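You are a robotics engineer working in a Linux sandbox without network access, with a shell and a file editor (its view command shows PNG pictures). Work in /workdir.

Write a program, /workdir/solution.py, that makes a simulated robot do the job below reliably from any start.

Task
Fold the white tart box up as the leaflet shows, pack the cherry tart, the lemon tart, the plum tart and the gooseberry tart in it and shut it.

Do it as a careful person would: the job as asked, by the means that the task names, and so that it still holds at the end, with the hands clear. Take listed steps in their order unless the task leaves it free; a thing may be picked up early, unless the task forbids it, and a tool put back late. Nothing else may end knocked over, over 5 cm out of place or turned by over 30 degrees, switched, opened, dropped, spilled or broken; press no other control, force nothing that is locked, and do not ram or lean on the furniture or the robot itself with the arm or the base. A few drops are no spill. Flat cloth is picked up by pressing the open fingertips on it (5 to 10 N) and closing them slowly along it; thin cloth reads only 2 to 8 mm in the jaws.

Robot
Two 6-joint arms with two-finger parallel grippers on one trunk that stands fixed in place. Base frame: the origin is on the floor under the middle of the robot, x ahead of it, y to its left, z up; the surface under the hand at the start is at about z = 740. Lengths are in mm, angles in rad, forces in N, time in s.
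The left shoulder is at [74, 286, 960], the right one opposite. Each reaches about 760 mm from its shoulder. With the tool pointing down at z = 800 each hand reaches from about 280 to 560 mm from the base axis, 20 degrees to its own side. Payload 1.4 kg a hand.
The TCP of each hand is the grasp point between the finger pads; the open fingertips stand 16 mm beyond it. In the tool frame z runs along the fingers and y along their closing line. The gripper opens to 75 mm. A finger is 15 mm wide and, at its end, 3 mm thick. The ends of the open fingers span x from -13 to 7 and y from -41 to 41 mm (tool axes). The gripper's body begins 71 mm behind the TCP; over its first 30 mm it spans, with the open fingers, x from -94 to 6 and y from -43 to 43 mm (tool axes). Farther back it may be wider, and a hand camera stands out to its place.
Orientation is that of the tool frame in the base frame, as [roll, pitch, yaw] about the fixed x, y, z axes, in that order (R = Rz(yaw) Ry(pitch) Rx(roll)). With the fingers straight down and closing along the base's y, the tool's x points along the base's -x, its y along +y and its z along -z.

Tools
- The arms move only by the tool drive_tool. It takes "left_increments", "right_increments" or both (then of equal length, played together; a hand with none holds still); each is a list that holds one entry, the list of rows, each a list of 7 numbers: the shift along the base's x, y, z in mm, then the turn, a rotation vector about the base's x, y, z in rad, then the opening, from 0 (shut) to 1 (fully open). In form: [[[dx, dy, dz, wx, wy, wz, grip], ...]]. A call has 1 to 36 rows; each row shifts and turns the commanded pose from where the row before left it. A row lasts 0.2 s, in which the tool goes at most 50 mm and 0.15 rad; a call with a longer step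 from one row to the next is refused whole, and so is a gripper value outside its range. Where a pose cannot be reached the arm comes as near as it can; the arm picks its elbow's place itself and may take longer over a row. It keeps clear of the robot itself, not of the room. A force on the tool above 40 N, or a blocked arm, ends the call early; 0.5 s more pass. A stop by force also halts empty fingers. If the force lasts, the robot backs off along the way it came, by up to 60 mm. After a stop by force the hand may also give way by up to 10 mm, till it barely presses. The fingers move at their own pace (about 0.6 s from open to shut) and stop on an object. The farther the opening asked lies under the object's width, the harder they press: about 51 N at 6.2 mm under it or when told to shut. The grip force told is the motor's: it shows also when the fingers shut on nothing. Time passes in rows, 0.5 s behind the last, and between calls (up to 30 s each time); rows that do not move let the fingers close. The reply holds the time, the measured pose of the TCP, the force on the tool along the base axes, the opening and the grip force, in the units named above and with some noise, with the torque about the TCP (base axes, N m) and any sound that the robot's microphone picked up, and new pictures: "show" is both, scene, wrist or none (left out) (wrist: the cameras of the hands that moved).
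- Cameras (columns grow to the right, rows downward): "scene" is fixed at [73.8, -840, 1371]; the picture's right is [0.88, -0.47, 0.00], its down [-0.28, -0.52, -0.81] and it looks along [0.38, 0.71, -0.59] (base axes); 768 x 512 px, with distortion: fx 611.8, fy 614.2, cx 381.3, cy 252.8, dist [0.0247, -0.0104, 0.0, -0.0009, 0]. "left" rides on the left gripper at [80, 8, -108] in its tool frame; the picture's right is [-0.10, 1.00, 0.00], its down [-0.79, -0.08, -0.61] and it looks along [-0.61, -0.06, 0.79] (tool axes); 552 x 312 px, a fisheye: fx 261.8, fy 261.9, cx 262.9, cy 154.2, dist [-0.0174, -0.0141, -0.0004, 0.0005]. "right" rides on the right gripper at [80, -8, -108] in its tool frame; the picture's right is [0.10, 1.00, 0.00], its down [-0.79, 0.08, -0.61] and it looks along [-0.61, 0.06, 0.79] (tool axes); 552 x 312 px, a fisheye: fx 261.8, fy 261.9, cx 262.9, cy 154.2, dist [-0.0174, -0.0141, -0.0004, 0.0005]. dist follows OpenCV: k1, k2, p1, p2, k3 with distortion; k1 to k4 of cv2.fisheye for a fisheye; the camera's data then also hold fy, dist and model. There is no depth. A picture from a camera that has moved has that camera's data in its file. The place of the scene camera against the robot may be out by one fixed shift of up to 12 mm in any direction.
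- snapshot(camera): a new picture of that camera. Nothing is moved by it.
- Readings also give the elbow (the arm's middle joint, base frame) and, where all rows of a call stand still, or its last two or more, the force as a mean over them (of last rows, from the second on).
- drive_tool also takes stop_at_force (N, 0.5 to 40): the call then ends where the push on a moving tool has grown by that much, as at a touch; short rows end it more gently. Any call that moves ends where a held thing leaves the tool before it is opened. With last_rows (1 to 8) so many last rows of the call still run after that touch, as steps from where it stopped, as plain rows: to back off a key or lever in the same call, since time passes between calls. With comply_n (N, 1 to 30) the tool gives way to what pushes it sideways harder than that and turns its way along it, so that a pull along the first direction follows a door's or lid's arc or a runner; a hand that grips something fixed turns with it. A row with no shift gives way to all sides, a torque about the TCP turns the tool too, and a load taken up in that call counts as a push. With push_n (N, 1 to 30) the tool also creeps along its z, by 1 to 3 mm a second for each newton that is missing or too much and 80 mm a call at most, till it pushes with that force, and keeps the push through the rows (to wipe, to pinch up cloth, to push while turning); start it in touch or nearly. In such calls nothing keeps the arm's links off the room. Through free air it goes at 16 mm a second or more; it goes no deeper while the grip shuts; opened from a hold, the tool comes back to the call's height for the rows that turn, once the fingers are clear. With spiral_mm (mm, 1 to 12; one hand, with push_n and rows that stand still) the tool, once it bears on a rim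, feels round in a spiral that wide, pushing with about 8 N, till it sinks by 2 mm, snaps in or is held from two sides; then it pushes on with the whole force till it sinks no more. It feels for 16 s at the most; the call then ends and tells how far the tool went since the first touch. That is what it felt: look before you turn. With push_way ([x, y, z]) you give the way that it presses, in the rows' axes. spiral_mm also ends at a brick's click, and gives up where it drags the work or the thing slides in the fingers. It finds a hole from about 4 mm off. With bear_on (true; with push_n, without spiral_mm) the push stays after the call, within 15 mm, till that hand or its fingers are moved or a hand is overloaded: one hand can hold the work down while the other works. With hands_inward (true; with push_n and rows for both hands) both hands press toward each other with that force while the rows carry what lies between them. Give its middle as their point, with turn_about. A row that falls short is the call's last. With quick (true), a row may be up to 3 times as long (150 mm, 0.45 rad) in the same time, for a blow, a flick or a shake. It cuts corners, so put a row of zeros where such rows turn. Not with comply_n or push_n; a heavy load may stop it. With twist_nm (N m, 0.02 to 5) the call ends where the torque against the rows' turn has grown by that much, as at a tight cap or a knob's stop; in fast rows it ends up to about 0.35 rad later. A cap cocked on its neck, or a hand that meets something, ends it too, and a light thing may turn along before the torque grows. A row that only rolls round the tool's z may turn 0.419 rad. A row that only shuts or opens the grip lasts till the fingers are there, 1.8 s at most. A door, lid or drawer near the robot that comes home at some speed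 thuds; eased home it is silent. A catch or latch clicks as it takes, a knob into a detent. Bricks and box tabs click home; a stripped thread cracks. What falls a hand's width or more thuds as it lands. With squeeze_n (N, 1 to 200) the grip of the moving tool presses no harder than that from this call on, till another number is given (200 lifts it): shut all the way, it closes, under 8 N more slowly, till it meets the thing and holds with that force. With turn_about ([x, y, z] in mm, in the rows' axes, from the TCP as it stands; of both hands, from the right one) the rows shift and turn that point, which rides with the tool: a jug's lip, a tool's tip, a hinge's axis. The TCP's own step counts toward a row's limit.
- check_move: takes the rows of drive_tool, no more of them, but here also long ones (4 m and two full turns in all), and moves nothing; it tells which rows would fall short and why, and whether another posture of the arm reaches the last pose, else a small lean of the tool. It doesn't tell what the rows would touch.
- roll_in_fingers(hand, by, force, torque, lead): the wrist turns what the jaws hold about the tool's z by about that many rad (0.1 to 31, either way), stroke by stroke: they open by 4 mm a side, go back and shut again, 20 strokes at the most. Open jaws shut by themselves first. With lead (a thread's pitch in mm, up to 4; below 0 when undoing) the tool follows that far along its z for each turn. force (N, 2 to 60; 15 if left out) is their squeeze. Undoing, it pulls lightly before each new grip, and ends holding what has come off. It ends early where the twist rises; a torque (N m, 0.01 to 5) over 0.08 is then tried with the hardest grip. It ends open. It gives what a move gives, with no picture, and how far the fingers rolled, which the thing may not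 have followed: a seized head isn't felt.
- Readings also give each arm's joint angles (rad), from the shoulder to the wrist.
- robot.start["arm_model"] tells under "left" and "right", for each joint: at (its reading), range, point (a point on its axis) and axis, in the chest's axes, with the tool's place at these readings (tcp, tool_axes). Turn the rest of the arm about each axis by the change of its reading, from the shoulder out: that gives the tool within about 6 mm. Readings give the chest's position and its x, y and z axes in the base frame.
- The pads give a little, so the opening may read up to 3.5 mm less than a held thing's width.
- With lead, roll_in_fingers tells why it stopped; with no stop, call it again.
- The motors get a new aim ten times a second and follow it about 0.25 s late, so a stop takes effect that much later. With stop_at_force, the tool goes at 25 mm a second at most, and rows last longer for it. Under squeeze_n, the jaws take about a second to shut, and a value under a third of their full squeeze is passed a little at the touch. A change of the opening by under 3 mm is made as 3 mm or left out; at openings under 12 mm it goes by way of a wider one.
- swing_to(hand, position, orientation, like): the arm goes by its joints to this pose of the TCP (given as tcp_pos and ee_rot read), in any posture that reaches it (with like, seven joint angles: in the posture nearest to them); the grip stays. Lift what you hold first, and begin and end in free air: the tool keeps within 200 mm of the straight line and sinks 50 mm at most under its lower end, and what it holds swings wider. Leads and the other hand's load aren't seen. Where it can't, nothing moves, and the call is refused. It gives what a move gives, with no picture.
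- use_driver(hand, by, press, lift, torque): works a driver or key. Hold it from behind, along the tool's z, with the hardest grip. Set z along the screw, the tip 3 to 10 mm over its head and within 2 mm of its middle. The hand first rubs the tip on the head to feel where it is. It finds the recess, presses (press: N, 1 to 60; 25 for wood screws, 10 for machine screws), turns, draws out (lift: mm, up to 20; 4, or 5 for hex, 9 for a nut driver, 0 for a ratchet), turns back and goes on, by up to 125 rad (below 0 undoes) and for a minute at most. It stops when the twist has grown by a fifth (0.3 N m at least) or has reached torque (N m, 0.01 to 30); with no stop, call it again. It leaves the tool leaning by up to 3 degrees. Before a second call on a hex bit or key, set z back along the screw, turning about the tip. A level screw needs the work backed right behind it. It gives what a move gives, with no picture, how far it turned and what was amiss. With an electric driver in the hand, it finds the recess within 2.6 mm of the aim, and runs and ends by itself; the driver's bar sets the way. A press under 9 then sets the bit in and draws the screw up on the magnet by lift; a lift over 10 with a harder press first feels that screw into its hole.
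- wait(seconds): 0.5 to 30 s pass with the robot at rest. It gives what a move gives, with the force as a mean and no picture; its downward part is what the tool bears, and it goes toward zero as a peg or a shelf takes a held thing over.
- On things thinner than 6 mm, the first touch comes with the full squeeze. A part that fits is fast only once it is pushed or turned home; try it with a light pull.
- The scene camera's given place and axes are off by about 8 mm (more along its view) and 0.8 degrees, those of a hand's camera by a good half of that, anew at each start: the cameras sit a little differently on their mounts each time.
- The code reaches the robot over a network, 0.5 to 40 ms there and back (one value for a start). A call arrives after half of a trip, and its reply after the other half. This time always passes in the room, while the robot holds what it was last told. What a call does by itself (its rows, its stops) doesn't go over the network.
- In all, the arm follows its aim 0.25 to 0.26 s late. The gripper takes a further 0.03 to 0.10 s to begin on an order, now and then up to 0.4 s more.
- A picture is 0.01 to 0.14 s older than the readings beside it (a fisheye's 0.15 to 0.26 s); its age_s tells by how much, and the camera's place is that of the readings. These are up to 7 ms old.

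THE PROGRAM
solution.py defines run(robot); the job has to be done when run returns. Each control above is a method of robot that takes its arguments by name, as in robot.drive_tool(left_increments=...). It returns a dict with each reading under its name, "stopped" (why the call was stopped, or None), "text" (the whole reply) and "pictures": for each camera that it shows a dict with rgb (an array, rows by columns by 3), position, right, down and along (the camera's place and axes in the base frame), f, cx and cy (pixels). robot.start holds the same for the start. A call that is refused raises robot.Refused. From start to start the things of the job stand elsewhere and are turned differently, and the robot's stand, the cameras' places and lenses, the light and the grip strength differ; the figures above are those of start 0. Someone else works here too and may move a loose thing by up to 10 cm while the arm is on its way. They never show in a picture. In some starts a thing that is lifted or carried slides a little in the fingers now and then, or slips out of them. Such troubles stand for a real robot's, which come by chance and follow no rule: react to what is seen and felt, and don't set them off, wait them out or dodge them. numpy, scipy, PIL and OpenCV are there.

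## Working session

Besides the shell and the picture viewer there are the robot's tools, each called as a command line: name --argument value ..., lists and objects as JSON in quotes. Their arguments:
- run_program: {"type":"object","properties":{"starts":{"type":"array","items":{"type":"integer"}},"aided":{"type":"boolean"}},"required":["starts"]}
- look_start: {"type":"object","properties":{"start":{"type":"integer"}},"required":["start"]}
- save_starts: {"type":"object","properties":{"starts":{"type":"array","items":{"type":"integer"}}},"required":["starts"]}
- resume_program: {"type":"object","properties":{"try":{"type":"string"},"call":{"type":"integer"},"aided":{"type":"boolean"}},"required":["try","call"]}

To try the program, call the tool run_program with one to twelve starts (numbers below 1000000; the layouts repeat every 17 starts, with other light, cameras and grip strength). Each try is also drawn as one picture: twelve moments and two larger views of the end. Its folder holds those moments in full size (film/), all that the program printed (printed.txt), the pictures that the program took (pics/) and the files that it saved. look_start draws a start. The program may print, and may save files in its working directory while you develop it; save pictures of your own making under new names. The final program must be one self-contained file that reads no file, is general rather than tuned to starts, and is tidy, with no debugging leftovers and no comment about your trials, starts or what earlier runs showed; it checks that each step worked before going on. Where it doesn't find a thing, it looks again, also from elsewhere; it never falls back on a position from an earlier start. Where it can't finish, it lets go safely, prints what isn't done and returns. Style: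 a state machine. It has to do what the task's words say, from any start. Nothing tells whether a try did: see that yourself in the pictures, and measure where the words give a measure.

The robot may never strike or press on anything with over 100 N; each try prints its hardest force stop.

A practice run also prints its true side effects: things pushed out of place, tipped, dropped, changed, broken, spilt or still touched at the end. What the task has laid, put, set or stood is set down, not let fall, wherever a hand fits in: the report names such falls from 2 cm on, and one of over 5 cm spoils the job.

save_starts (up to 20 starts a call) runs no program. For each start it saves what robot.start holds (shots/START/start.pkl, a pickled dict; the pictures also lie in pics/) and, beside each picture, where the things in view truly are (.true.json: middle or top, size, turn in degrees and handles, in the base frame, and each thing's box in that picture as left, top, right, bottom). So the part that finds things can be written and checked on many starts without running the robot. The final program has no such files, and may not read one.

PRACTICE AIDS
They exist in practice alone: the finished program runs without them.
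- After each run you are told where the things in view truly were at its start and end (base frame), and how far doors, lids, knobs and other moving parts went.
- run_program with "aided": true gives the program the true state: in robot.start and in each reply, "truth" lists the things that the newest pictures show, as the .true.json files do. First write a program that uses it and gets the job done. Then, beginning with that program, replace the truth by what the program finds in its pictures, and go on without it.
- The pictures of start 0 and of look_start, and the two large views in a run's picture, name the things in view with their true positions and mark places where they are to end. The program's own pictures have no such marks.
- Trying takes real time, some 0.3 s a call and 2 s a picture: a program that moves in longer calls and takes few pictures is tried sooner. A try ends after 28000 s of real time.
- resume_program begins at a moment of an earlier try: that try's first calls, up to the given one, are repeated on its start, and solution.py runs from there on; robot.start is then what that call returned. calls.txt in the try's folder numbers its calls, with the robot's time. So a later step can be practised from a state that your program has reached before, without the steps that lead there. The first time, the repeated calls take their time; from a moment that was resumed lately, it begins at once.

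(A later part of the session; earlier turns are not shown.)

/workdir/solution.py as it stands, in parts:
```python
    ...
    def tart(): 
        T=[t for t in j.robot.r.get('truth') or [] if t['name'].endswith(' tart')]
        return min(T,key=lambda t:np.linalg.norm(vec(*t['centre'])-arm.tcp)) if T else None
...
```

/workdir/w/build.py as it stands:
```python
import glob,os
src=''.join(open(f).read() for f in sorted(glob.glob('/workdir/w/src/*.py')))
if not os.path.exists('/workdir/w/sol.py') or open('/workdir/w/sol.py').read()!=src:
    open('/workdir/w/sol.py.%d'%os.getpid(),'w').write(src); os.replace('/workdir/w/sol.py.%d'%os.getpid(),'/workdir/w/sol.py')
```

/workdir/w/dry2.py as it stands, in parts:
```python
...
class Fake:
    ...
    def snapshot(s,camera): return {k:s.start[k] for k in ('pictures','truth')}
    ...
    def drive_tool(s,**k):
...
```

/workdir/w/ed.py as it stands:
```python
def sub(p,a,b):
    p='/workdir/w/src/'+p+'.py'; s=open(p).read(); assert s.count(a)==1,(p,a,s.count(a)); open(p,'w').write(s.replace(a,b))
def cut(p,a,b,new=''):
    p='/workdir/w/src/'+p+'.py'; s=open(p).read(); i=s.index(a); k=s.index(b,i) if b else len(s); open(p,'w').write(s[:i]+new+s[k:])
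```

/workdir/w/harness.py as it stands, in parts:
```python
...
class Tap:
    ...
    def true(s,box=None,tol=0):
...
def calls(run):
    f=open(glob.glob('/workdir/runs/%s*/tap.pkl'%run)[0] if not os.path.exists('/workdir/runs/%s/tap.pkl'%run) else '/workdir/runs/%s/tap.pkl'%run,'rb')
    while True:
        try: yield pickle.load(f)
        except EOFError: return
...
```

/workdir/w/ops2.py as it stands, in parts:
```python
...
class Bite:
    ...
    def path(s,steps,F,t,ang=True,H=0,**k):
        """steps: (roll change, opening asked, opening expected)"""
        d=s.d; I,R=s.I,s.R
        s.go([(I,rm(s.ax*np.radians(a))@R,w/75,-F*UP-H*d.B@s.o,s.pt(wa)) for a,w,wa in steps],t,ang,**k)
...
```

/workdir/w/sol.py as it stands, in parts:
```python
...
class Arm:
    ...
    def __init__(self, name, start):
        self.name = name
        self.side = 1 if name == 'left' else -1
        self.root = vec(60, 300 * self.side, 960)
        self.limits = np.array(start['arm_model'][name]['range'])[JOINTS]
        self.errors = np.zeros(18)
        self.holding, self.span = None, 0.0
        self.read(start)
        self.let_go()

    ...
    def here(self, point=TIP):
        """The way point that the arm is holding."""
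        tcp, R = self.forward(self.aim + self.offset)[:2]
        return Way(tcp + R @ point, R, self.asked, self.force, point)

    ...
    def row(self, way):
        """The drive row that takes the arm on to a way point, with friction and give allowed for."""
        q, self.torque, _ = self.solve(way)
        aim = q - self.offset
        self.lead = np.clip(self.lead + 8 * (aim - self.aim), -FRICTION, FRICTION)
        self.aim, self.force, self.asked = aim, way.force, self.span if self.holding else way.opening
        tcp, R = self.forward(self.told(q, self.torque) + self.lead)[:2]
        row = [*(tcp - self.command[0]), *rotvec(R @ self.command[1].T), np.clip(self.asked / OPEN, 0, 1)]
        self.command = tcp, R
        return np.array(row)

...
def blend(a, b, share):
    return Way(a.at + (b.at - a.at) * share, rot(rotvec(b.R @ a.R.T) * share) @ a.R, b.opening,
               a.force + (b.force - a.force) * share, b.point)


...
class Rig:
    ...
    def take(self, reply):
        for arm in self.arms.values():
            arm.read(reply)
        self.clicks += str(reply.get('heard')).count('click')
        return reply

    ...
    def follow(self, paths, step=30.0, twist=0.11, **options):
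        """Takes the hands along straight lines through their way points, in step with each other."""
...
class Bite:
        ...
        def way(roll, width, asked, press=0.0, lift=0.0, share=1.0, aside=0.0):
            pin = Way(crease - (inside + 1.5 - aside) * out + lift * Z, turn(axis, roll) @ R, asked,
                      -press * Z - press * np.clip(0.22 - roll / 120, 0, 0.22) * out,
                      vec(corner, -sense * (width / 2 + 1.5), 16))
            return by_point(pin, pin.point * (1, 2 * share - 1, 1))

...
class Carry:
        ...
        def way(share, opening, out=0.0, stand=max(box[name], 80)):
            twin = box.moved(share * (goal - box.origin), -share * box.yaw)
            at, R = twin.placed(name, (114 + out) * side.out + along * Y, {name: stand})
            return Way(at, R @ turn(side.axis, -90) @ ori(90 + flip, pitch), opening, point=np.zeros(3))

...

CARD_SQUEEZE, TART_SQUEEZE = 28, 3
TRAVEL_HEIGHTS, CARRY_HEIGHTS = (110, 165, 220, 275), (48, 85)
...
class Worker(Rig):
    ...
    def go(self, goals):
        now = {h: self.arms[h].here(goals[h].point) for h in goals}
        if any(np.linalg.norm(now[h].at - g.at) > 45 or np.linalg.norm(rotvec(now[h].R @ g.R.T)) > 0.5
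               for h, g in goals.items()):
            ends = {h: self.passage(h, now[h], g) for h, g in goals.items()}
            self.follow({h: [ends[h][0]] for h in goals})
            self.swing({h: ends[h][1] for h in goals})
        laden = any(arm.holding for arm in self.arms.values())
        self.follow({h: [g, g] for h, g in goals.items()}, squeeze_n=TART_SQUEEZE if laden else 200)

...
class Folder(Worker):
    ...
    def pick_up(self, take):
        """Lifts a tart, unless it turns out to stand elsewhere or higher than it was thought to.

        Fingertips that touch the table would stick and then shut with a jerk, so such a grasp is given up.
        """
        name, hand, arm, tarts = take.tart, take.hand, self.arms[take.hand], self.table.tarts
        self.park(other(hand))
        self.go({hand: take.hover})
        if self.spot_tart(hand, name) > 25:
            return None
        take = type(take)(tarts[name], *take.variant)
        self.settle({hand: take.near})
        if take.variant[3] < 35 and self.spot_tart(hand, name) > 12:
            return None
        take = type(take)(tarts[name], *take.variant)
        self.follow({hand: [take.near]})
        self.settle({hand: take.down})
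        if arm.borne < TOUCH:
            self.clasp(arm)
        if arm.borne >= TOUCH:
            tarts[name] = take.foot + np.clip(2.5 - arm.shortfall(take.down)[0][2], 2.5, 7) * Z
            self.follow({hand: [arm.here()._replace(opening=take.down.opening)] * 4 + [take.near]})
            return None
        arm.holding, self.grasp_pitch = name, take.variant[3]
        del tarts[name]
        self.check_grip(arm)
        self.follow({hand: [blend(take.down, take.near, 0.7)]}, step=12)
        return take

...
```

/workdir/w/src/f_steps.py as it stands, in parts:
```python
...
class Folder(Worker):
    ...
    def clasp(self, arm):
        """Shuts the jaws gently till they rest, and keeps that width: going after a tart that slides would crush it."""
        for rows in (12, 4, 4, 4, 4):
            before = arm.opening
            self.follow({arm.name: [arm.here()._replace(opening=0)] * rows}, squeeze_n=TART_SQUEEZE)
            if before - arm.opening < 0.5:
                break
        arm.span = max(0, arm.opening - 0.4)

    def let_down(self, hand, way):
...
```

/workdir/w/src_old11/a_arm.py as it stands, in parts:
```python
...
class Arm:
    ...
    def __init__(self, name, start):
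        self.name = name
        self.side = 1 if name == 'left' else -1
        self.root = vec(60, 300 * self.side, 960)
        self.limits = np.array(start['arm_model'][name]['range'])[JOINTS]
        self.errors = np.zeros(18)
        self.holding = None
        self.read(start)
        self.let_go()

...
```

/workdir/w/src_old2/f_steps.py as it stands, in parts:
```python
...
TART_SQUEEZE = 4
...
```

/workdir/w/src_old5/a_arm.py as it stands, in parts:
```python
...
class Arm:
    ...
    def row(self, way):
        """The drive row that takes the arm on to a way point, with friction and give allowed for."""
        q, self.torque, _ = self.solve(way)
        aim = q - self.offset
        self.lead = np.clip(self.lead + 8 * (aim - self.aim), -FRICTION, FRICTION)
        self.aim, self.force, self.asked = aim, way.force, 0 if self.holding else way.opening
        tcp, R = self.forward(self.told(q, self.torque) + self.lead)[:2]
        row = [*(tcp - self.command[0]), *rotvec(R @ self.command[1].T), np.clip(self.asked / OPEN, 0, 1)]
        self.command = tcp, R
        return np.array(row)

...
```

run_program --starts '[233,237]' --aided true

```text
start 233: the program ran to its end; ended at 788 s after 413 calls; force stops 0; side effects: none; picture: runs/123_start233/film.png
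truly, at the start (base frame, mm): white tart box middle [521.0, 157.0, 741.0], turned -160.0 degrees; cherry tart middle [339.0, 308.0, 750.0], turned -178.0 degrees; white tart box inside top [521.0, 156.0, 743.0], turned -160.0 degrees; lemon tart middle [546.0, 456.0, 750.0], turned 28.0 degrees; plum tart middle [461.0, -209.0, 750.0], turned -110.0 degrees; gooseberry tart middle [603.0, -246.0, 750.0], turned -129.0 degrees; white tart box right front ear middle [381.0, 225.0, 741.0], turned to -0.0 degrees (shut 90.0, open 0.0); white tart box right side middle [420.0, 120.0, 741.0], turned to -0.0 degrees (shut 90.0, open 0.0); white tart box wall top middle [472.0, 290.0, 741.0], turned to -0.0 degrees (shut 90.0, open 0.0); white tart box front wall middle [482.0, 263.0, 741.0], turned to -0.0 degrees (shut 90.0, open 0.0); white tart box inner wall middle [462.0, 316.0, 741.0], turned to -0.0 degrees (shut 90.0, open 0.0); white tart box right back ear middle [459.0, 15.0, 741.0], turned to 0.0 degrees (shut 90.0, open 0.0); white tart box left front ear middle [582.0, 300.0, 741.0], turned to -0.0 degrees (shut 90.0, open 0.0); white tart box back wall middle [560.0, 52.0, 741.0], turned to -0.0 degrees (shut 90.0, open 0.0); white tart box left side middle [621.0, 195.0, 741.0], turned to -0.0 degrees (shut 90.0, open 0.0); white tart box left back ear middle [660.0, 90.0, 741.0], turned to 0.0 degrees (shut 90.0, open 0.0)
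truly, at the end (base frame, mm): white tart box middle [521.0, 157.0, 741.0], turned -160.0 degrees; cherry tart middle [339.0, 308.0, 750.0], turned -178.0 degrees; white tart box inside top [521.0, 156.0, 743.0], turned -160.0 degrees; lemon tart middle [546.0, 456.0, 750.0], turned 28.0 degrees; plum tart middle [516.0, -186.0, 750.0], turned -111.0 degrees; gooseberry tart middle [603.0, -246.0, 750.0], turned -129.0 degrees; white tart box inner wall middle [462.0, 316.0, 741.0], turned to -0.0 degrees (shut 90.0, open 0.0); white tart box right front ear middle [381.0, 225.0, 741.0], turned to -0.0 degrees (shut 90.0, open 0.0); white tart box wall top middle [472.0, 290.0, 741.0], turned to -0.0 degrees (shut 90.0, open 0.0); white tart box front wall middle [482.0, 263.0, 741.0], turned to -0.0 degrees (shut 90.0, open 0.0); white tart box right side middle [420.0, 120.0, 741.0], turned to -0.0 degrees (shut 90.0, open 0.0); white tart box left front ear middle [582.0, 300.0, 741.0], turned to -0.0 degrees (shut 90.0, open 0.0); white tart box right lid wing middle [507.0, -85.0, 741.0], turned to 0.0 degrees (shut 90.0, open 0.0)
truly, parts that move: white tart box right front ear turns from 90 (shut) to 0 (open) degrees: -0 at the start, -0 to -0 on the way, -0 at the end; white tart box right side turns from 90 (shut) to 0 (open) degrees: -0 at the start, -0 to -0 on the way, -0 at the end; white tart box wall top turns from 90 (shut) to 0 (open) degrees: -0 at the start, -0 to -0 on the way, -0 at the end; white tart box front wall turns from 90 (shut) to 0 (open) degrees: -0 at the start, -0 to -0 on the way, -0 at the end; white tart box inner wall turns from 90 (shut) to 0 (open) degrees: -0 at the start, -0 to -0 on the way, -0 at the end; white tart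 box right back ear turns from 90 (shut) to 0 (open) degrees: 0 at the start, 0 to 0 on the way, 0 at the end; white tart box left front ear turns from 90 (shut) to 0 (open) degrees: -0 at the start, -0 to -0 on the way, -0 at the end; white tart box back wall turns from 90 (shut) to 0 (open) degrees: -0 at the start, -0 to -0 on the way, -0 at the end
Stopped: test end. Not done: raise a side, raise the far side, raise the near side, fold in the far back ear, fold in the far front ear, fold in the near back ear, fold in the near front ear, crease the inner wall, raise the front wall, lock the front wall, fold the far wing, fold the near wing, fold the flap, crease the back wall, raise the lid, pack the tarts, shut the lid.

start 237: the program ran to its end; ended at 861 s after 444 calls; force stops 0; side effects: none; picture: runs/123_start237/film.png
truly, at the start (base frame, mm): white tart box middle [396.0, 222.0, 741.0], turned 165.0 degrees; cherry tart middle [537.0, 492.0, 750.0], turned 75.0 degrees; white tart box inside top [395.0, 220.0, 743.0], turned 165.0 degrees; lemon tart middle [290.0, 438.0, 750.0], turned 157.0 degrees; plum tart middle [393.0, -265.0, 750.0], turned 60.0 degrees; gooseberry tart middle [598.0, -164.0, 750.0], turned -82.0 degrees; white tart box right front ear middle [322.0, 359.0, 741.0], turned to -0.0 degrees (shut 90.0, open 0.0); white tart box right side middle [292.0, 250.0, 741.0], turned to -0.0 degrees (shut 90.0, open 0.0); white tart box front wall middle [425.0, 330.0, 741.0], turned to -0.0 degrees (shut 90.0, open 0.0); white tart box wall top middle [433.0, 358.0, 741.0], turned to -0.0 degrees (shut 90.0, open 0.0); white tart box inner wall middle [440.0, 386.0, 741.0], turned to -0.0 degrees (shut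 90.0, open 0.0); white tart box right back ear middle [263.0, 143.0, 741.0], turned to 0.0 degrees (shut 90.0, open 0.0); white tart box left front ear middle [529.0, 302.0, 741.0], turned to -0.0 degrees (shut 90.0, open 0.0); white tart box back wall middle [366.0, 114.0, 741.0], turned to -0.0 degrees (shut 90.0, open 0.0); white tart box left side middle [499.0, 194.0, 741.0], turned to -0.0 degrees (shut 90.0, open 0.0); white tart box left back ear middle [469.0, 86.0, 741.0], turned to 0.0 degrees (shut 90.0, open 0.0)
truly, at the end (base frame, mm): white tart box middle [398.0, 221.0, 742.0], turned 165.0 degrees; cherry tart middle [537.0, 492.0, 750.0], turned 75.0 degrees; white tart box inside top [398.0, 220.0, 743.0], turned 165.0 degrees; lemon tart middle [290.0, 438.0, 750.0], turned 157.0 degrees; plum tart middle [443.0, -248.0, 750.0], turned 54.0 degrees; gooseberry tart middle [598.0, -164.0, 750.0], turned -82.0 degrees; white tart box right front ear middle [345.0, 353.0, 767.0], turned to -0.0 degrees (shut 90.0, open 0.0); white tart box right side middle [315.0, 244.0, 767.0], turned to 78.9 degrees (shut 90.0, open 0.0); white tart box wall top middle [436.0, 357.0, 742.0], turned to -0.0 degrees (shut 90.0, open 0.0); white tart box inner wall middle [443.0, 385.0, 742.0], turned to -0.0 degrees (shut 90.0, open 0.0); white tart box front wall middle [428.0, 329.0, 742.0], turned to 0.1 degrees (shut 90.0, open 0.0); white tart box right back ear middle [285.0, 137.0, 767.0], turned to 0.0 degrees (shut 90.0, open 0.0); white tart box left front ear middle [531.0, 301.0, 742.0], turned to 0.1 degrees (shut 90.0, open 0.0); white tart box lid flap middle [312.0, -89.0, 742.0], turned to 0.0 degrees (shut 90.0, open 0.0); white tart box back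 wall middle [368.0, 113.0, 742.0], turned to 0.0 degrees (shut 90.0, open 0.0); white tart box left side middle [501.0, 193.0, 742.0], turned to 0.0 degrees (shut 90.0, open 0.0)
truly, parts that move: white tart box right front ear turns from 90 (shut) to 0 (open) degrees: -0 at the start, -0 to -0 on the way, -0 at the end; white tart box right side turns from 90 (shut) to 0 (open) degrees: -0 at the start, -0 to 132.8 on the way, 78.9 at the end; white tart box front wall turns from 90 (shut) to 0 (open) degrees: -0 at the start, -0 to 0.1 on the way, 0.1 at the end; white tart box wall top turns from 90 (shut) to 0 (open) degrees: -0 at the start, -0 to -0 on the way, -0 at the end; white tart box inner wall turns from 90 (shut) to 0 (open) degrees: -0 at the start, -0 to -0 on the way, -0 at the end; white tart box right back ear turns from 90 (shut) to 0 (open) degrees: 0 at the start, 0 to 0 on the way, 0 at the end; white tart box left front ear turns from 90 (shut) to 0 (open) degrees: -0 at the start, -0 to 0.1 on the way, 0.1 at the end; white tart box back wall turns from 90 (shut) to 0 (open) degrees: -0 at the start, -0 to -0 on the way, 0 at the end
Stopped: test end. Not done: raise the far side, raise the near side, fold in the far back ear, fold in the far front ear, fold in the near back ear, fold in the near front ear, crease the inner wall, raise the front wall, lock the front wall, fold the far wing, fold the near wing, fold the flap, crease the back wall, raise the lid, pack the tarts, shut the lid.
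```

```bash
cd /workdir/w; for s in 233 237; do grep TEST ../runs/123_start$s/log.txt | sort -s -k3,4 | cut -c6-; done
```

```text
1 1 1 51.2/1.8/-6 | 51.2/2.2/-7 | 51.5/2.0/-7
5 1 1 49.6/2.6/-6 | 49.6/3.3/-7 | 49.6/3.2/-6
9 1 1 51.2/0.7/-9 | 51.2/0.8/-8 | 51.2/0.8/-8
13 1 1 51.5/2.0/-8 | 51.5/2.5/-8 | 51.5/2.6/-8
17 1 1 51.2/1.5/-10 | 51.2/1.8/-10 | 51.2/2.2/-10
21 1 1 51.2/2.1/-12 | 51.2/2.0/-13 | 51.2/1.4/-13
25 1 1 51.2/2.0/-9 | 51.5/2.1/-14 | 51.2/2.1/-14
29 1 1 51.2/0.8/-7 | 51.2/0.9/-7 | 51.2/0.8/-6
33 1 1 51.2/1.9/-11 | 51.2/3.3/-11 | 51.2/1.6/-11
37 1 1 49.6/2.9/-9 | 49.6/1.9/-9 | 49.9/2.6/-10
41 1 1 51.8/2.9/-8 | 51.8/2.7/-8 | 51.8/2.0/-8
45 1 1 51.2/1.7/-10 | 51.2/1.5/-9 | 51.2/1.8/-9
49 1 1 51.5/2.7/-8 | 33.0/0.0/-44 STOP LOST
53 1 1 51.5/2.0/-9 | 51.5/2.5/-10 | 51.5/1.7/-10
3 2 1 51.5/2.7/-7 | 51.5/2.6/-7 | 51.5/2.3/-8
7 2 1 51.2/2.4/-8 | 51.2/1.7/-8 | 51.2/2.8/-8
11 2 1 43.5/4.5/-9 | 43.5/5.1/-8 | 43.5/4.8/-9
15 2 1 49.6/1.6/-12 | 49.6/2.1/-11 | 49.6/2.5/-11
19 2 1 51.5/0.9/-10 | 51.8/2.0/-11 | 51.8/2.8/-10
23 2 1 48.6/1.4/-11 | 48.6/1.5/-11 | 48.6/1.9/-11
27 2 1 48.0/1.8/-9 | 47.7/1.5/-10 | 48.0/2.1/-10
31 2 1 50.9/1.0/-8 | 50.9/2.5/-9 | 50.9/2.0/-10
35 2 1 51.8/2.0/-8 | 51.8/1.7/-8 | 51.8/2.5/-9
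39 2 1 51.5/2.1/-7 | 51.5/2.5/-7 | 51.5/2.7/-6
43 2 1 47.7/2.6/-7 | 47.7/3.2/-8 | 47.7/2.9/-7
47 2 1 47.4/2.0/-7 | 47.4/1.6/-7 | 47.7/3.1/-7
51 2 1 47.4/1.6/-12 | 47.4/2.1/-12 | 47.4/1.6/-12
55 2 1 45.4/3.4/-8 | 45.4/2.7/-7 | 45.4/2.5/-7
2 2 2 49.0/2.1/-7 | 49.0/2.2/-8 | 49.0/3.0/-8
6 2 2 51.8/2.5/-6 | 51.8/2.3/-6 | 51.8/1.9/-6
10 2 2 47.7/1.8/-8 | 47.7/1.6/-8 | 47.7/1.5/-8
14 2 2 49.3/2.3/-7 | 49.3/2.6/-6 | 49.3/3.3/-7
18 2 2 49.3/1.5/-13 | 49.3/1.7/-12 | 49.3/1.7/-12
22 2 2 49.6/2.1/-10 | 48.6/2.7/-12 | 48.3/1.8/-12
26 2 2 47.7/3.3/-9 | 47.4/2.7/-9 | 47.4/2.6/-8
30 2 2 51.5/2.4/-8 | 51.5/2.5/-9 | 51.5/1.8/-9
34 2 2 47.4/2.3/-10 | 47.4/2.4/-10 | 47.4/3.2/-9
38 2 2 51.2/2.3/-8 | 51.2/2.0/-9 | 51.2/2.1/-9
42 2 2 47.4/2.8/-7 | 47.0/2.4/-8 | 47.0/2.6/-7
46 2 2 47.4/1.8/-7 | 47.4/2.4/-8 | 47.4/2.0/-8
50 2 2 47.4/2.6/-8 | 47.4/2.7/-7 | 47.4/2.0/-7
54 2 2 50.9/3.0/-8 | 50.9/2.7/-8 | 50.9/2.6/-10
0 3 1 42.9/5.7/-8 | 42.9/6.1/-6 | 42.9/5.6/-7
4 3 1 49.0/2.5/-6 | 49.0/2.0/-7 | 49.0/2.6/-8
8 3 1 47.0/2.2/-8 | 47.0/1.7/-8 | 47.0/2.3/-7
12 3 1 49.0/2.4/-8 | 49.3/2.2/-9 | 49.3/2.6/-10
16 3 1 47.0/2.4/-8 | 47.0/3.3/-8 | 47.0/2.3/-7
20 3 1 44.8/3.7/-12 | 44.8/3.4/-12 | 44.8/3.7/-12
24 3 1 47.0/1.9/-9 | 47.0/1.9/-9 | 47.0/2.4/-9
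28 3 1 42.9/5.3/-8 | 42.9/5.6/-7 | 42.9/5.2/-7
32 3 1 47.7/2.4/-8 | 47.7/3.3/-8 | 47.7/2.4/-8
36 3 1 47.4/2.0/-9 | 47.4/2.4/-9 | 47.4/2.2/-9
40 3 1 49.3/2.6/-7 | 49.3/3.1/-8 | 49.3/2.9/-8
44 3 1 47.0/3.2/-7 | 47.0/2.7/-6 | 47.0/3.5/-7
48 3 1 50.9/2.5/-7 | 50.9/2.9/-7 | 50.9/1.9/-8
52 3 1 45.1/3.4/-9 | 45.1/3.3/-9 | 45.1/3.4/-8
1 1 1 50.7/0.7/-9 | 50.7/1.0/-8 | 50.7/1.0/-9
5 1 1 51.1/1.4/-9 | 50.7/0.9/-10 | 51.1/1.7/-10
9 1 1 49.1/1.6/-9 | 49.1/2.7/-9 | 49.5/2.0/-9
13 1 1 51.5/2.1/-11 | 51.1/1.4/-12 | 51.1/0.9/-12
17 1 1 51.1/2.1/-10 | 51.1/1.9/-10 | 51.1/2.4/-11
21 1 1 51.5/2.2/-9 | 51.5/2.7/-9 | 51.5/2.9/-10
25 1 1 51.9/3.1/-10 | 51.9/2.6/-9 | 51.9/2.8/-9
29 1 1 51.1/2.7/-9 | 23.8/0.0/-50 STOP LOST
33 1 1 48.0/2.5/-10 | 47.6/1.1/-10 | 48.0/2.5/-10
37 1 1 51.1/1.1/-10 | 51.1/2.5/-11 | 51.1/2.1/-11
41 1 1 51.1/2.2/-8 | 51.5/2.2/-9 | 51.5/2.3/-9
45 1 1 51.1/0.5/-9 | 51.1/1.3/-9 | 51.1/1.1/-9
49 1 1 51.5/0.8/-8 | 21.1/0.0/-49 STOP LOST
53 1 1 48.0/2.3/-11 | 48.0/1.6/-10 | 48.0/1.5/-10
3 2 1 45.6/2.3/-10 | 45.6/2.5/-10 | 45.6/2.0/-10
7 2 1 47.6/1.9/-10 | 47.6/2.4/-9 | 47.6/1.3/-10
11 2 1 47.2/1.6/-8 | 47.2/1.6/-8 | 47.2/1.7/-8
15 2 1 47.2/1.8/-10 | 47.2/2.2/-10 | 47.2/1.7/-10
19 2 1 51.1/2.8/-8 | 51.1/3.2/-7 | 51.1/3.1/-7
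23 2 1 51.5/2.6/-10 | 51.5/1.5/-10 | 51.5/2.9/-10
27 2 1 47.6/2.3/-10 | 47.6/2.8/-9 | 47.6/2.5/-10
31 2 1 46.8/2.7/-13 | 46.8/2.8/-12 | 47.2/2.8/-12
35 2 1 51.5/1.8/-10 | 51.9/2.5/-10 | 51.9/2.2/-10
39 2 1 51.9/1.9/-10 | 51.9/2.1/-9 | 51.9/1.7/-10
43 2 1 48.0/1.6/-11 | 48.0/1.9/-10 | 48.0/1.4/-10
47 2 1 48.0/1.3/-9 | 48.0/1.7/-9 | 48.0/1.5/-9
51 2 1 48.0/1.8/-10 | 48.0/1.4/-10 | 48.0/1.6/-11
55 2 1 48.0/1.8/-10 | 48.0/2.0/-10 | 48.0/1.5/-10
2 2 2 47.2/1.3/-9 | 47.2/2.1/-9 | 47.2/1.6/-9
6 2 2 47.2/1.8/-9 | 47.2/1.7/-8 | 47.2/2.0/-9
10 2 2 48.8/1.3/-8 | 48.8/1.0/-8 | 48.8/1.2/-9
14 2 2 46.8/1.6/-12 | 46.8/2.2/-11 | 46.8/1.6/-11
18 2 2 51.5/2.2/-9 | 51.5/2.0/-9 | 51.5/2.4/-9
22 2 2 51.9/2.4/-9 | 51.9/2.4/-9 | 51.9/2.3/-10
26 2 2 47.6/3.3/-12 | 47.2/1.9/-11 | 47.6/2.6/-11
30 2 2 47.6/2.4/-13 | 47.2/1.5/-11 | 47.6/2.7/-12
34 2 2 47.2/2.2/-11 | 47.2/1.9/-10 | 47.2/2.4/-11
38 2 2 51.5/3.5/-11 | 51.5/3.3/-11 | 51.5/2.8/-12
42 2 2 48.0/1.9/-10 | 35.5/0.1/-52 STOP LOST
46 2 2 47.6/2.4/-8 | 47.2/2.0/-8 | 47.6/2.0/-9
50 2 2 47.6/1.9/-10 | 47.6/1.5/-9 | 47.6/1.6/-9
54 2 2 47.2/2.0/-9 | 47.2/1.2/-9 | 47.2/1.7/-9
0 3 1 46.4/2.0/-12 | 46.4/2.6/-11 | 46.4/1.9/-11
4 3 1 45.6/2.4/-9 | 45.6/2.5/-9 | 45.6/2.2/-9
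8 3 1 46.8/2.6/-9 | 46.8/2.3/-10 | 46.8/1.8/-9
12 3 1 44.1/3.5/-12 | 44.1/3.6/-11 | 44.1/3.6/-11
16 3 1 45.6/2.4/-12 | 45.6/2.4/-11 | 45.6/2.4/-11
20 3 1 48.8/3.1/-9 | 49.1/2.7/-9 | 49.1/2.5/-10
24 3 1 49.5/2.7/-8 | 49.1/2.8/-8 | 49.5/2.4/-8
28 3 1 45.6/2.6/-12 | 45.6/3.6/-12 | 45.6/2.9/-11
32 3 1 47.6/2.5/-9 | 47.6/2.7/-9 | 47.6/2.4/-10
36 3 1 47.2/2.7/-9 | 45.6/2.3/-10 | 45.6/3.0/-10
40 3 1 44.9/2.7/-11 | 44.9/3.1/-10 | 44.9/3.0/-10
44 3 1 43.7/4.4/-9 | 43.7/4.4/-9 | 43.7/4.9/-9
48 3 1 43.3/5.0/-8 | 43.3/5.4/-8 | 43.3/4.2/-8
52 3 1 43.7/4.6/-12 | 43.7/4.9/-10 | 43.7/5.1/-11
```

```bash
cd /workdir/w; export OMP_NUM_THREADS=1 OPENBLAS_NUM_THREADS=1; cp -r src src_old12; cat > e_tmp.py <<'E'
from ed import *
sub('a_arm',"self.holding, self.span = None, 0.0","self.holding = None")
sub('a_arm',"self.span if self.holding else way.opening","0 if self.holding else way.opening")
sub('e_job',"CARD_SQUEEZE, TART_SQUEEZE = 28, 3","CARD_SQUEEZE, TART_SQUEEZE, TART_HOLD = 28, 2.6, 1")
sub('e_job',"squeeze_n=TART_SQUEEZE if laden","squeeze_n=TART_HOLD if laden")
sub('f_steps','''        """Shuts the jaws gently till they rest, and keeps that width: going after a tart that slides would crush it."""''',
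'''        """Shuts the jaws gently till they rest. Told to press less from then on, they don't go after a tart that slides."""''')
sub('f_steps',"""        arm.span = max(0, arm.opening - 0.4)
""","""        self.follow({arm.name: [arm.here()]}, squeeze_n=TART_HOLD)
""")
E
python e_tmp.py; grep -n "span" src/*.py harness.py dry2.py | cut -c1-160; grep -n "def clasp" -A9 src/f_steps.py; cat dry2.py | cut -c1-200 | head -70
```

```text
380:    def clasp(self, arm):
381-        """Shuts the jaws gently till they rest. Told to press less from then on, they don't go after a tart that slides."""
382-        for rows in (12, 4, 4, 4, 4):
383-            before = arm.opening
384-            self.follow({arm.name: [arm.here()._replace(opening=0)] * rows}, squeeze_n=TART_SQUEEZE)
385-            if before - arm.opening < 0.5:
386-                break
387-        self.follow({arm.name: [arm.here()]}, squeeze_n=TART_HOLD)
388-
389-    def let_down(self, hand, way):
import sys; sys.path.insert(0,'/workdir/w')
from harness import *
import json
os.chdir('/tmp')
class Fake:
    Refused=Exception
    def __init__(s,n):
        s.start=pickle.load(open(f'/workdir/shots/{n}/start.pkl','rb')); s.start['truth']=json.load(open(f'/workdir/shots/{n}/pics/000_scene.true.json'))['things']; s.start.update(stopped=None,text=''
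        s.arms={h:Arm(h,s.start) for h in HANDS}; s.r=dict(s.start); s.worst={}; s.rows=0; s.calls=0
    def adopt(s,job):
        for h in HANDS: s.arms[h].command=job.arms[h].command
    def snapshot(s,camera): return {k:s.start[k] for k in ('pictures','truth')}
    def check_move(s,**k): return dict(s.r,text='fine')
    def wait(s,**k): return s.r
    def drive_tool(s,**k):
        s.calls+=1; s.r=dict(s.r); n=max(len(v[0]) for kk,v in k.items() if kk.endswith('increments')); s.rows+=n; assert n<=36
        for i in range(n):
            for h,a in s.arms.items():
                if h+'_increments' in k:
                    r=np.array(k[h+'_increments'][0][i]); assert np.linalg.norm(r[:3])<=50 and np.linalg.norm(r[3:6])<=0.15,r
                    a.command=a.command[0]+r[:3],rot(r[3:6])@a.command[1]; a.opening=max(2.3,75*r[6])
                a.q,spare=a.inverse(*a.command); m=min((a.q-a.limits[:,0]).min(),(a.limits[:,1]-a.q).min())
                if spare<0 or m<0: s.flag('reach '+h,min(spare,m*200))
            H=[a.hull(a.q,a.opening) for a in s.arms.values()]; g=(np.linalg.norm(H[0][:,None]-H[1],axis=2)-HULL_RADIUS-HULL_RADIUS[:,None]).min()
            if g<8: s.flag('gap',g)
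        for h,a in s.arms.items():
            q=np.zeros(7); q[JOINTS]=a.q; s.r.update({h+'_joint angles':q,h+'_tcp_pos':a.command[0],h+'_ee_rot':Rotation.from_matrix(a.command[1]).as_euler('xyz'),h+'_opening':a.opening})
        if s.worst: print('  !call',s.calls,{k:round(v) for k,v in s.worst.items()},[a.command[0].round().tolist() for a in s.arms.values()]); s.worst={}
        return s.r
    def flag(s,k,v): s.worst[k]=min(s.worst.get(k,99),v)
def things(j):
    T={}
    for c in ('scene','left','right'):
        for t in json.load(open(f'/workdir/shots/{j.robot.robot.k}/pics/000_{c}.true.json'))['things']: T[t['name']]=t
    b=T['white tart box']; j.box.R=turn(Z,b['yaw']-180); j.box.origin=vec(*b['centre'][:2],740)-j.box.R[:,1]*1.8; j.carton_seen=True
    j.table.tarts={n:vec(*T[n+' tart']['centre'][:2],740) for n in FILLINGS}; c=j.table.cells
    j.table.edge=float(os.environ.get('EDGE',{10:305,11:326}.get(j.robot.robot.k,176))); j.table.bare[:]=(c[...,0]>min(b['centre'][0]-150,220))&(np.abs(c[...,1])<600)
    j.table.white[:]=(c[...,0]>b['centre'][0]+200)&(np.abs(c[...,1]-b['centre'][1]+70)<200); j.table.bare&=~j.table.white
    under=(cdist(c.reshape(-1,3),j.box.marks()).min(1)<30).reshape(c.shape[:2]); j.table.bare&=~under
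def look(j,hand,view=None):
    for n,(a,d) in (j.box.guesses or [{}])[0].items(): j.box.expect(n,a,d)
    for n in j.box.ranges:
        if j.box[n]>60 and n!='inner' and 'ear' not in n: j.box.expect(n,86 if 'wing' in n else 77 if 'side' in n else 58,1)
    if j.stage==len(STATES)-1 and j.tries['shut the lid']>1: j.box.expect('lid',92,1); j.box.expect('back',88,1); j.box.expect('flap',90,1)
    j.box.fit,j.box.ranges,j.box.guesses=1,{},[]
def count(j,h,v):
    for n,f in list(j.table.tarts.items()):
        if j.in_carton(f): j.table.packed[n]=(j.table.tarts.pop(n)-j.box.origin)@j.box.R
_ft=Worker.find_tarts
def ft(j,chart=False):
    for x,y,yaw,pitch in TABLE_LOOKOUTS: j.go({h:j.lookout(h,x,y*a.side,yaw,pitch) for h,a in j.arms.items()})
Worker.survey=lambda j,*a:things(j); Worker.look=look; Worker.find_tarts=ft; Worker.spot_tart=lambda *a:0; Worker.count_packed=count; Rig.view=lambda *a:None
Tracker.see_carton=lambda *a:True; Folder.grip_point=lambda *a:GRIP; Folder.check_grip=lambda *a:None; Arm.correct=lambda s:0
Table.match=lambda *a:(a[4],0)
_f=Fake.__init__
def init(s,n): _f(s,n); s.k=n
Fake.__init__=init; Fake.Refused=KeyboardInterrupt
if __name__=='__main__':
    for n in sys.argv[1:] or [14]:
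        f=Fake(int(n)); t=time.time(); j=fresh(f); j.work()
        print(n,'dry done',f.calls,'calls',f.rows,'rows %.0f s'%(time.time()-t))
```

```bash
cd /workdir/w; export OMP_NUM_THREADS=1 OPENBLAS_NUM_THREADS=1; cat > e_tmp.py <<'E'
from ed import *
sub('f_steps','''        """Shuts the jaws gently till they rest. Told to press less from then on, they don't go after a tart that slides."""''',
'''        """Shuts the jaws gently, till they rest on a tart."""''')
sub('f_steps',"""        self.follow({arm.name: [arm.here()]}, squeeze_n=TART_HOLD)
""","")
sub('f_steps',"self.follow({hand: [blend(take.down, take.near, 0.7)]}, step=12)","self.follow({hand: [blend(take.down, take.near, 0.7)]}, step=12, squeeze_n=TART_HOLD)")
sub('e_job',"CARD_SQUEEZE, TART_SQUEEZE, TART_HOLD = 28, 2.6, 1","""CARD_SQUEEZE, TART_SQUEEZE = 28, 2.6
TART_HOLD = 1  # Jaws that are told this keep the grip they have, and don't go after a tart that slides.""")
E
python e_tmp.py; cat > g3.py <<'E'
import sys; sys.path.insert(0,'/workdir/w')
from harness import *
def run(robot):
    t=Tap(robot,222)
    C={n:(name,k) for n,name,k,r in calls('121_start231')}
    rows=C[223][1]['left_increments'][0]
    r=t.drive_tool(left_increments=[rows],show='both'); print(t.true(None),r['left_tcp_pos'],r.get('heard'))
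E
cp g3.py ../solution.py; grep -n "^22[0-4]" ../runs/121_start231/calls.txt | cut -c1-120
```

```text
220:220 491.0 s drive_tool
221:221 497.2 s drive_tool
222:222 517.7 s wait
223:223 522.5 s drive_tool
224:224 525.2 s drive_tool
```

resume_program --try "121_start231" --call 222 --aided true

```text
start 231: the program ran to its end; ended at 522 s after 1 calls; force stops 0; side effects: gk carton lid is still touched; picture: runs/124_start231/film.png
truly, at the start (base frame, mm): white tart box middle [470.0, -90.0, 741.0], turned -160.0 degrees; cherry tart middle [412.0, 238.0, 750.0], turned 17.0 degrees; white tart box inside top [470.0, -92.0, 743.0], turned -160.0 degrees; lemon tart middle [570.0, 330.0, 750.0], turned -44.0 degrees; plum tart middle [409.0, -449.0, 750.0], turned -56.0 degrees; gooseberry tart middle [722.0, -441.0, 750.0], turned -77.0 degrees; white tart box right back ear middle [407.0, -232.0, 741.0], turned to 0.0 degrees (shut 90.0, open 0.0); white tart box right side middle [369.0, -127.0, 741.0], turned to 0.0 degrees (shut 90.0, open 0.0); white tart box right front ear middle [331.0, -21.0, 741.0], turned to -0.0 degrees (shut 90.0, open 0.0); white tart box inner wall middle [412.0, 69.0, 741.0], turned to -0.0 degrees (shut 90.0, open 0.0); white tart box wall top middle [422.0, 43.0, 741.0], turned to -0.0 degrees (shut 90.0, open 0.0); white tart box right lid wing middle [454.0, -332.0, 741.0], turned to 0.0 degrees (shut 90.0, open 0.0); white tart box front wall middle [431.0, 16.0, 741.0], turned to -0.0 degrees (shut 90.0, open 0.0); white tart box back wall middle [508.0, -196.0, 741.0], turned to -0.0 degrees (shut 90.0, open 0.0); white tart box lid middle [544.0, -296.0, 741.0], turned to 0.0 degrees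 (shut 90.0, open 0.0); white tart box left front ear middle [532.0, 52.0, 741.0], turned to -0.0 degrees (shut 90.0, open 0.0)
truly, at the end (base frame, mm): white tart box middle [280.0, -28.0, 742.0], turned -155.0 degrees; cherry tart middle [412.0, 238.0, 750.0], turned 17.0 degrees; white tart box inside top [280.0, -29.0, 743.0], turned -155.0 degrees; lemon tart middle [570.0, 330.0, 750.0], turned -44.0 degrees; gooseberry tart middle [722.0, -441.0, 750.0], turned -77.0 degrees; white tart box lid middle [372.0, -227.0, 741.0], turned to 0.6 degrees (shut 90.0, open 0.0); white tart box left lid wing middle [461.0, -189.0, 742.0], turned to 1.4 degrees (shut 90.0, open 0.0); white tart box lid flap middle [414.0, -320.0, 742.0], turned to 1.3 degrees (shut 90.0, open 0.0); white tart box right lid wing middle [285.0, -270.0, 742.0], turned to 0.9 degrees (shut 90.0, open 0.0); white tart box back wall middle [327.0, -130.0, 742.0], turned to -0.8 degrees (shut 90.0, open 0.0); white tart box left side middle [361.0, 10.0, 766.0], turned to 71.6 degrees (shut 90.0, open 0.0); white tart box right back ear middle [248.0, -165.0, 767.0], turned to -0.2 degrees (shut 90.0, open 0.0); white tart box left front ear middle [301.0, 74.0, 775.0], turned to 89.8 degrees (shut 90.0, open 0.0); white tart box left back ear middle [371.0, -77.0, 775.0], turned to 90.3 degrees (shut 90.0, open 0.0); white tart box front wall middle [233.0, 74.0, 741.0], turned to -0.4 degrees (shut 90.0, open 0.0); white tart box wall top middle [221.0, 100.0, 741.0], turned to -0.4 degrees (shut 90.0, open 0.0)
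truly, parts that move: white tart box right back ear turns from 90 (shut) to 0 (open) degrees: 0 at the start, -0.4 to 0 on the way, -0.2 at the end; white tart box right side turns from 90 (shut) to 0 (open) degrees: 0 at the start, 0 to 134.4 on the way, 79.9 at the end; white tart box right front ear turns from 90 (shut) to 0 (open) degrees: -0 at the start, -0.4 to -0 on the way, -0.4 at the end; white tart box inner wall turns from 90 (shut) to 0 (open) degrees: -0 at the start, -0 to 0.1 on the way, 0.1 at the end; white tart box wall top turns from 90 (shut) to 0 (open) degrees: -0 at the start, -0.4 to -0 on the way, -0.4 at the end; white tart box right lid wing turns from 90 (shut) to 0 (open) degrees: 0 at the start, 0 to 0.9 on the way, 0.9 at the end; white tart box front wall turns from 90 (shut) to 0 (open) degrees: -0 at the start, -0.4 to 0.4 on the way, -0.4 at the end; white tart box back wall turns from 90 (shut) to 0 (open) degrees: -0 at the start, -0.8 to 0.1 on the way, -0.8 at the end
(281 -30 y25) FS=72 FFE=90 FBE=90 [436.4, 56.1, 858.8] None
```

```bash
cd /workdir/w; cat > g3.py <<'E'
import sys; sys.path.insert(0,'/workdir/w')
from harness import *
def run(robot):
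    t=Tap(robot,222)
    C={n:(name,k) for n,name,k,r in calls('121_start231')}
    rows=C[223][1]['left_increments'][0]
    t.snapshot(camera='left'); t.snapshot(camera='scene')
    for a,b in ((0,12),(12,15),(15,21)):
        r=t.drive_tool(left_increments=[rows[a:b]],show='both'); print(b,t.true(None),t.T['box']['centre'],t.T['far side']['now'],r['left_tcp_pos'],r['left_force'],r['left_opening'],r['right_force'])
E
cp g3.py ../solution.py
```

```text
(no output)
```

resume_program --try "121_start231" --call 222 --aided true

```text
start 231: the program ran to its end; ended at 524 s after 5 calls; force stops 0; side effects: gk carton lid is still touched; picture: runs/125_start231/film.png
truly, at the start (base frame, mm): white tart box middle [470.0, -90.0, 741.0], turned -160.0 degrees; cherry tart middle [412.0, 238.0, 750.0], turned 17.0 degrees; white tart box inside top [470.0, -92.0, 743.0], turned -160.0 degrees; lemon tart middle [570.0, 330.0, 750.0], turned -44.0 degrees; plum tart middle [409.0, -449.0, 750.0], turned -56.0 degrees; gooseberry tart middle [722.0, -441.0, 750.0], turned -77.0 degrees; white tart box right back ear middle [407.0, -232.0, 741.0], turned to 0.0 degrees (shut 90.0, open 0.0); white tart box right side middle [369.0, -127.0, 741.0], turned to 0.0 degrees (shut 90.0, open 0.0); white tart box right front ear middle [331.0, -21.0, 741.0], turned to -0.0 degrees (shut 90.0, open 0.0); white tart box inner wall middle [412.0, 69.0, 741.0], turned to -0.0 degrees (shut 90.0, open 0.0); white tart box wall top middle [422.0, 43.0, 741.0], turned to -0.0 degrees (shut 90.0, open 0.0); white tart box right lid wing middle [454.0, -332.0, 741.0], turned to 0.0 degrees (shut 90.0, open 0.0); white tart box front wall middle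 [431.0, 16.0, 741.0], turned to -0.0 degrees (shut 90.0, open 0.0); white tart box back wall middle [508.0, -196.0, 741.0], turned to -0.0 degrees (shut 90.0, open 0.0); white tart box lid middle [544.0, -296.0, 741.0], turned to 0.0 degrees (shut 90.0, open 0.0); white tart box left front ear middle [532.0, 52.0, 741.0], turned to -0.0 degrees (shut 90.0, open 0.0)
truly, at the end (base frame, mm): white tart box middle [393.0, -10.0, 742.0], turned 178.0 degrees; cherry tart middle [412.0, 238.0, 750.0], turned 17.0 degrees; white tart box inside top [393.0, -12.0, 743.0], turned 178.0 degrees; lemon tart middle [570.0, 330.0, 750.0], turned -44.0 degrees; gooseberry tart middle [722.0, -441.0, 750.0], turned -77.0 degrees; white tart box lid middle [385.0, -230.0, 741.0], turned to 0.0 degrees (shut 90.0, open 0.0); white tart box left front ear middle [452.0, 71.0, 771.0], turned to 89.6 degrees (shut 90.0, open 0.0); white tart box lid flap middle [381.0, -332.0, 741.0], turned to 0.0 degrees (shut 90.0, open 0.0); white tart box left lid wing middle [482.0, -236.0, 741.0], turned to 0.0 degrees (shut 90.0, open 0.0); white tart box right lid wing middle [288.0, -229.0, 741.0], turned to 0.0 degrees (shut 90.0, open 0.0); white tart box front wall middle [397.0, 102.0, 742.0], turned to 0.1 degrees (shut 90.0, open 0.0); white tart box back wall middle [389.0, -123.0, 741.0], turned to -0.0 degrees (shut 90.0, open 0.0); white tart box left side middle [478.0, -14.0, 767.0], turned to 82.1 degrees (shut 90.0, open 0.0); white tart box wall top middle [399.0, 131.0, 742.0], turned to -0.1 degrees (shut 90.0, open 0.0); white tart box inner wall middle [400.0, 159.0, 742.0], turned to 0.1 degrees (shut 90.0, open 0.0); white tart box right back ear middle [303.0, -119.0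, 767.0], turned to -0.4 degrees (shut 90.0, open 0.0)
truly, parts that move: white tart box right back ear turns from 90 (shut) to 0 (open) degrees: 0 at the start, -0.4 to 0 on the way, -0.4 at the end; white tart box right side turns from 90 (shut) to 0 (open) degrees: 0 at the start, 0 to 0 on the way, 0 at the end; white tart box right front ear turns from 90 (shut) to 0 (open) degrees: -0 at the start, -0.4 to -0 on the way, -0.4 at the end; white tart box inner wall turns from 90 (shut) to 0 (open) degrees: -0 at the start, -0 to 0.1 on the way, 0.1 at the end; white tart box wall top turns from 90 (shut) to 0 (open) degrees: -0 at the start, -0.1 to -0 on the way, -0.1 at the end; white tart box right lid wing turns from 90 (shut) to 0 (open) degrees: 0 at the start, 0 to 0 on the way, 0 at the end; white tart box front wall turns from 90 (shut) to 0 (open) degrees: -0 at the start, -0 to 0.1 on the way, 0.1 at the end; white tart box back wall turns from 90 (shut) to 0 (open) degrees: -0 at the start, -0 to -0 on the way, -0 at the end
12 (393 -12 y-2) FS=87 FFE=90 [393.0, -10.0, 742.0] 87.2 [439.5, 54.8, 803.4] [1.3, -0.6, 0.7] 2.3 [-0.8, 1.2, 14.6]
15 (393 -12 y-2) FS=82 [393.0, -10.0, 742.0] 82.1 [436.6, 55.4, 800.9] [0.0, -1.0, -0.9] 30.2 [-0.7, 0.5, 15.5]
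21 (393 -12 y-2) [393.0, -10.0, 742.0] 82.1 [435.4, 56.9, 858.4] [0.6, -0.2, 0.2] 75.0 [-0.6, 0.5, 15.6]
```

```bash
cd /workdir/w; cat > g3.py <<'E'
import sys; sys.path.insert(0,'/workdir/w')
from harness import *
def run(robot):
    t=Tap(robot,222)
    C={n:(name,k) for n,name,k,r in calls('121_start231')}
    rows=C[223][1]['left_increments'][0]
    for a,b in ((0,15),(15,21)):
        r=t.drive_tool(left_increments=[rows[a:b]],show='both'); print(b,t.true(None),t.T['box']['centre'],t.T['far side']['now'],r['left_tcp_pos'],r['left_force'],r['left_opening'],r['right_force'],r['t'])
E
cp g3.py ../solution.py
```

```text
(no output)
```

resume_program --try "121_start231" --call 222 --aided true

```text
start 231: the program ran to its end; ended at 523 s after 2 calls; force stops 0; side effects: gk carton lid is still touched; picture: runs/126_start231/film.png
truly, at the start (base frame, mm): white tart box middle [470.0, -90.0, 741.0], turned -160.0 degrees; cherry tart middle [412.0, 238.0, 750.0], turned 17.0 degrees; white tart box inside top [470.0, -92.0, 743.0], turned -160.0 degrees; lemon tart middle [570.0, 330.0, 750.0], turned -44.0 degrees; plum tart middle [409.0, -449.0, 750.0], turned -56.0 degrees; gooseberry tart middle [722.0, -441.0, 750.0], turned -77.0 degrees; white tart box right back ear middle [407.0, -232.0, 741.0], turned to 0.0 degrees (shut 90.0, open 0.0); white tart box right side middle [369.0, -127.0, 741.0], turned to 0.0 degrees (shut 90.0, open 0.0); white tart box right front ear middle [331.0, -21.0, 741.0], turned to -0.0 degrees (shut 90.0, open 0.0); white tart box inner wall middle [412.0, 69.0, 741.0], turned to -0.0 degrees (shut 90.0, open 0.0); white tart box wall top middle [422.0, 43.0, 741.0], turned to -0.0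 degrees (shut 90.0, open 0.0); white tart box right lid wing middle [454.0, -332.0, 741.0], turned to 0.0 degrees (shut 90.0, open 0.0); white tart box front wall middle [431.0, 16.0, 741.0], turned to -0.0 degrees (shut 90.0, open 0.0); white tart box back wall middle [508.0, -196.0, 741.0], turned to -0.0 degrees (shut 90.0, open 0.0); white tart box lid middle [544.0, -296.0, 741.0], turned to 0.0 degrees (shut 90.0, open 0.0); white tart box left front ear middle [532.0, 52.0, 741.0], turned to -0.0 degrees (shut 90.0, open 0.0)
truly, at the end (base frame, mm): white tart box middle [393.0, -10.0, 742.0], turned 178.0 degrees; cherry tart middle [412.0, 238.0, 750.0], turned 17.0 degrees; white tart box inside top [393.0, -12.0, 743.0], turned 178.0 degrees; lemon tart middle [570.0, 330.0, 750.0], turned -44.0 degrees; gooseberry tart middle [722.0, -441.0, 750.0], turned -77.0 degrees; white tart box lid middle [385.0, -230.0, 741.0], turned to 0.0 degrees (shut 90.0, open 0.0); white tart box left front ear middle [452.0, 70.0, 771.0], turned to 90.6 degrees (shut 90.0, open 0.0); white tart box lid flap middle [381.0, -332.0, 741.0], turned to 0.0 degrees (shut 90.0, open 0.0); white tart box left lid wing middle [482.0, -236.0, 741.0], turned to 0.0 degrees (shut 90.0, open 0.0); white tart box right lid wing middle [288.0, -229.0, 741.0], turned to 0.0 degrees (shut 90.0, open 0.0); white tart box front wall middle [397.0, 102.0, 742.0], turned to 0.1 degrees (shut 90.0, open 0.0); white tart box back wall middle [389.0, -123.0, 741.0], turned to -0.0 degrees (shut 90.0, open 0.0); white tart box left side middle [478.0, -14.0, 767.0], turned to 82.1 degrees (shut 90.0, open 0.0); white tart box wall top middle [399.0, 131.0, 742.0], turned to -0.1 degrees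 (shut 90.0, open 0.0); white tart box inner wall middle [400.0, 159.0, 742.0], turned to 0.1 degrees (shut 90.0, open 0.0); white tart box right back ear middle [303.0, -119.0, 767.0], turned to -0.4 degrees (shut 90.0, open 0.0)
truly, parts that move: white tart box right back ear turns from 90 (shut) to 0 (open) degrees: 0 at the start, -0.4 to 0 on the way, -0.4 at the end; white tart box right side turns from 90 (shut) to 0 (open) degrees: 0 at the start, 0 to 0 on the way, 0 at the end; white tart box right front ear turns from 90 (shut) to 0 (open) degrees: -0 at the start, -0.4 to -0 on the way, -0.4 at the end; white tart box inner wall turns from 90 (shut) to 0 (open) degrees: -0 at the start, -0 to 0.1 on the way, 0.1 at the end; white tart box wall top turns from 90 (shut) to 0 (open) degrees: -0 at the start, -0.1 to -0 on the way, -0.1 at the end; white tart box right lid wing turns from 90 (shut) to 0 (open) degrees: 0 at the start, 0 to 0 on the way, 0 at the end; white tart box front wall turns from 90 (shut) to 0 (open) degrees: -0 at the start, -0 to 0.1 on the way, 0.1 at the end; white tart box back wall turns from 90 (shut) to 0 (open) degrees: -0 at the start, -0 to -0 on the way, -0 at the end
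15 (393 -12 y-2) FS=82 FFE=91 [393.0, -10.0, 742.0] 82.1 [436.1, 55.0, 799.9] [-0.1, 0.1, -0.7] 30.2 [-0.7, 1.0, 14.7] 521.3
21 (393 -12 y-2) [393.0, -10.0, 742.0] 82.1 [435.9, 56.1, 859.2] [-0.7, -0.4, -1.3] 75.0 [-0.7, 0.4, 15.5] 523.1
```

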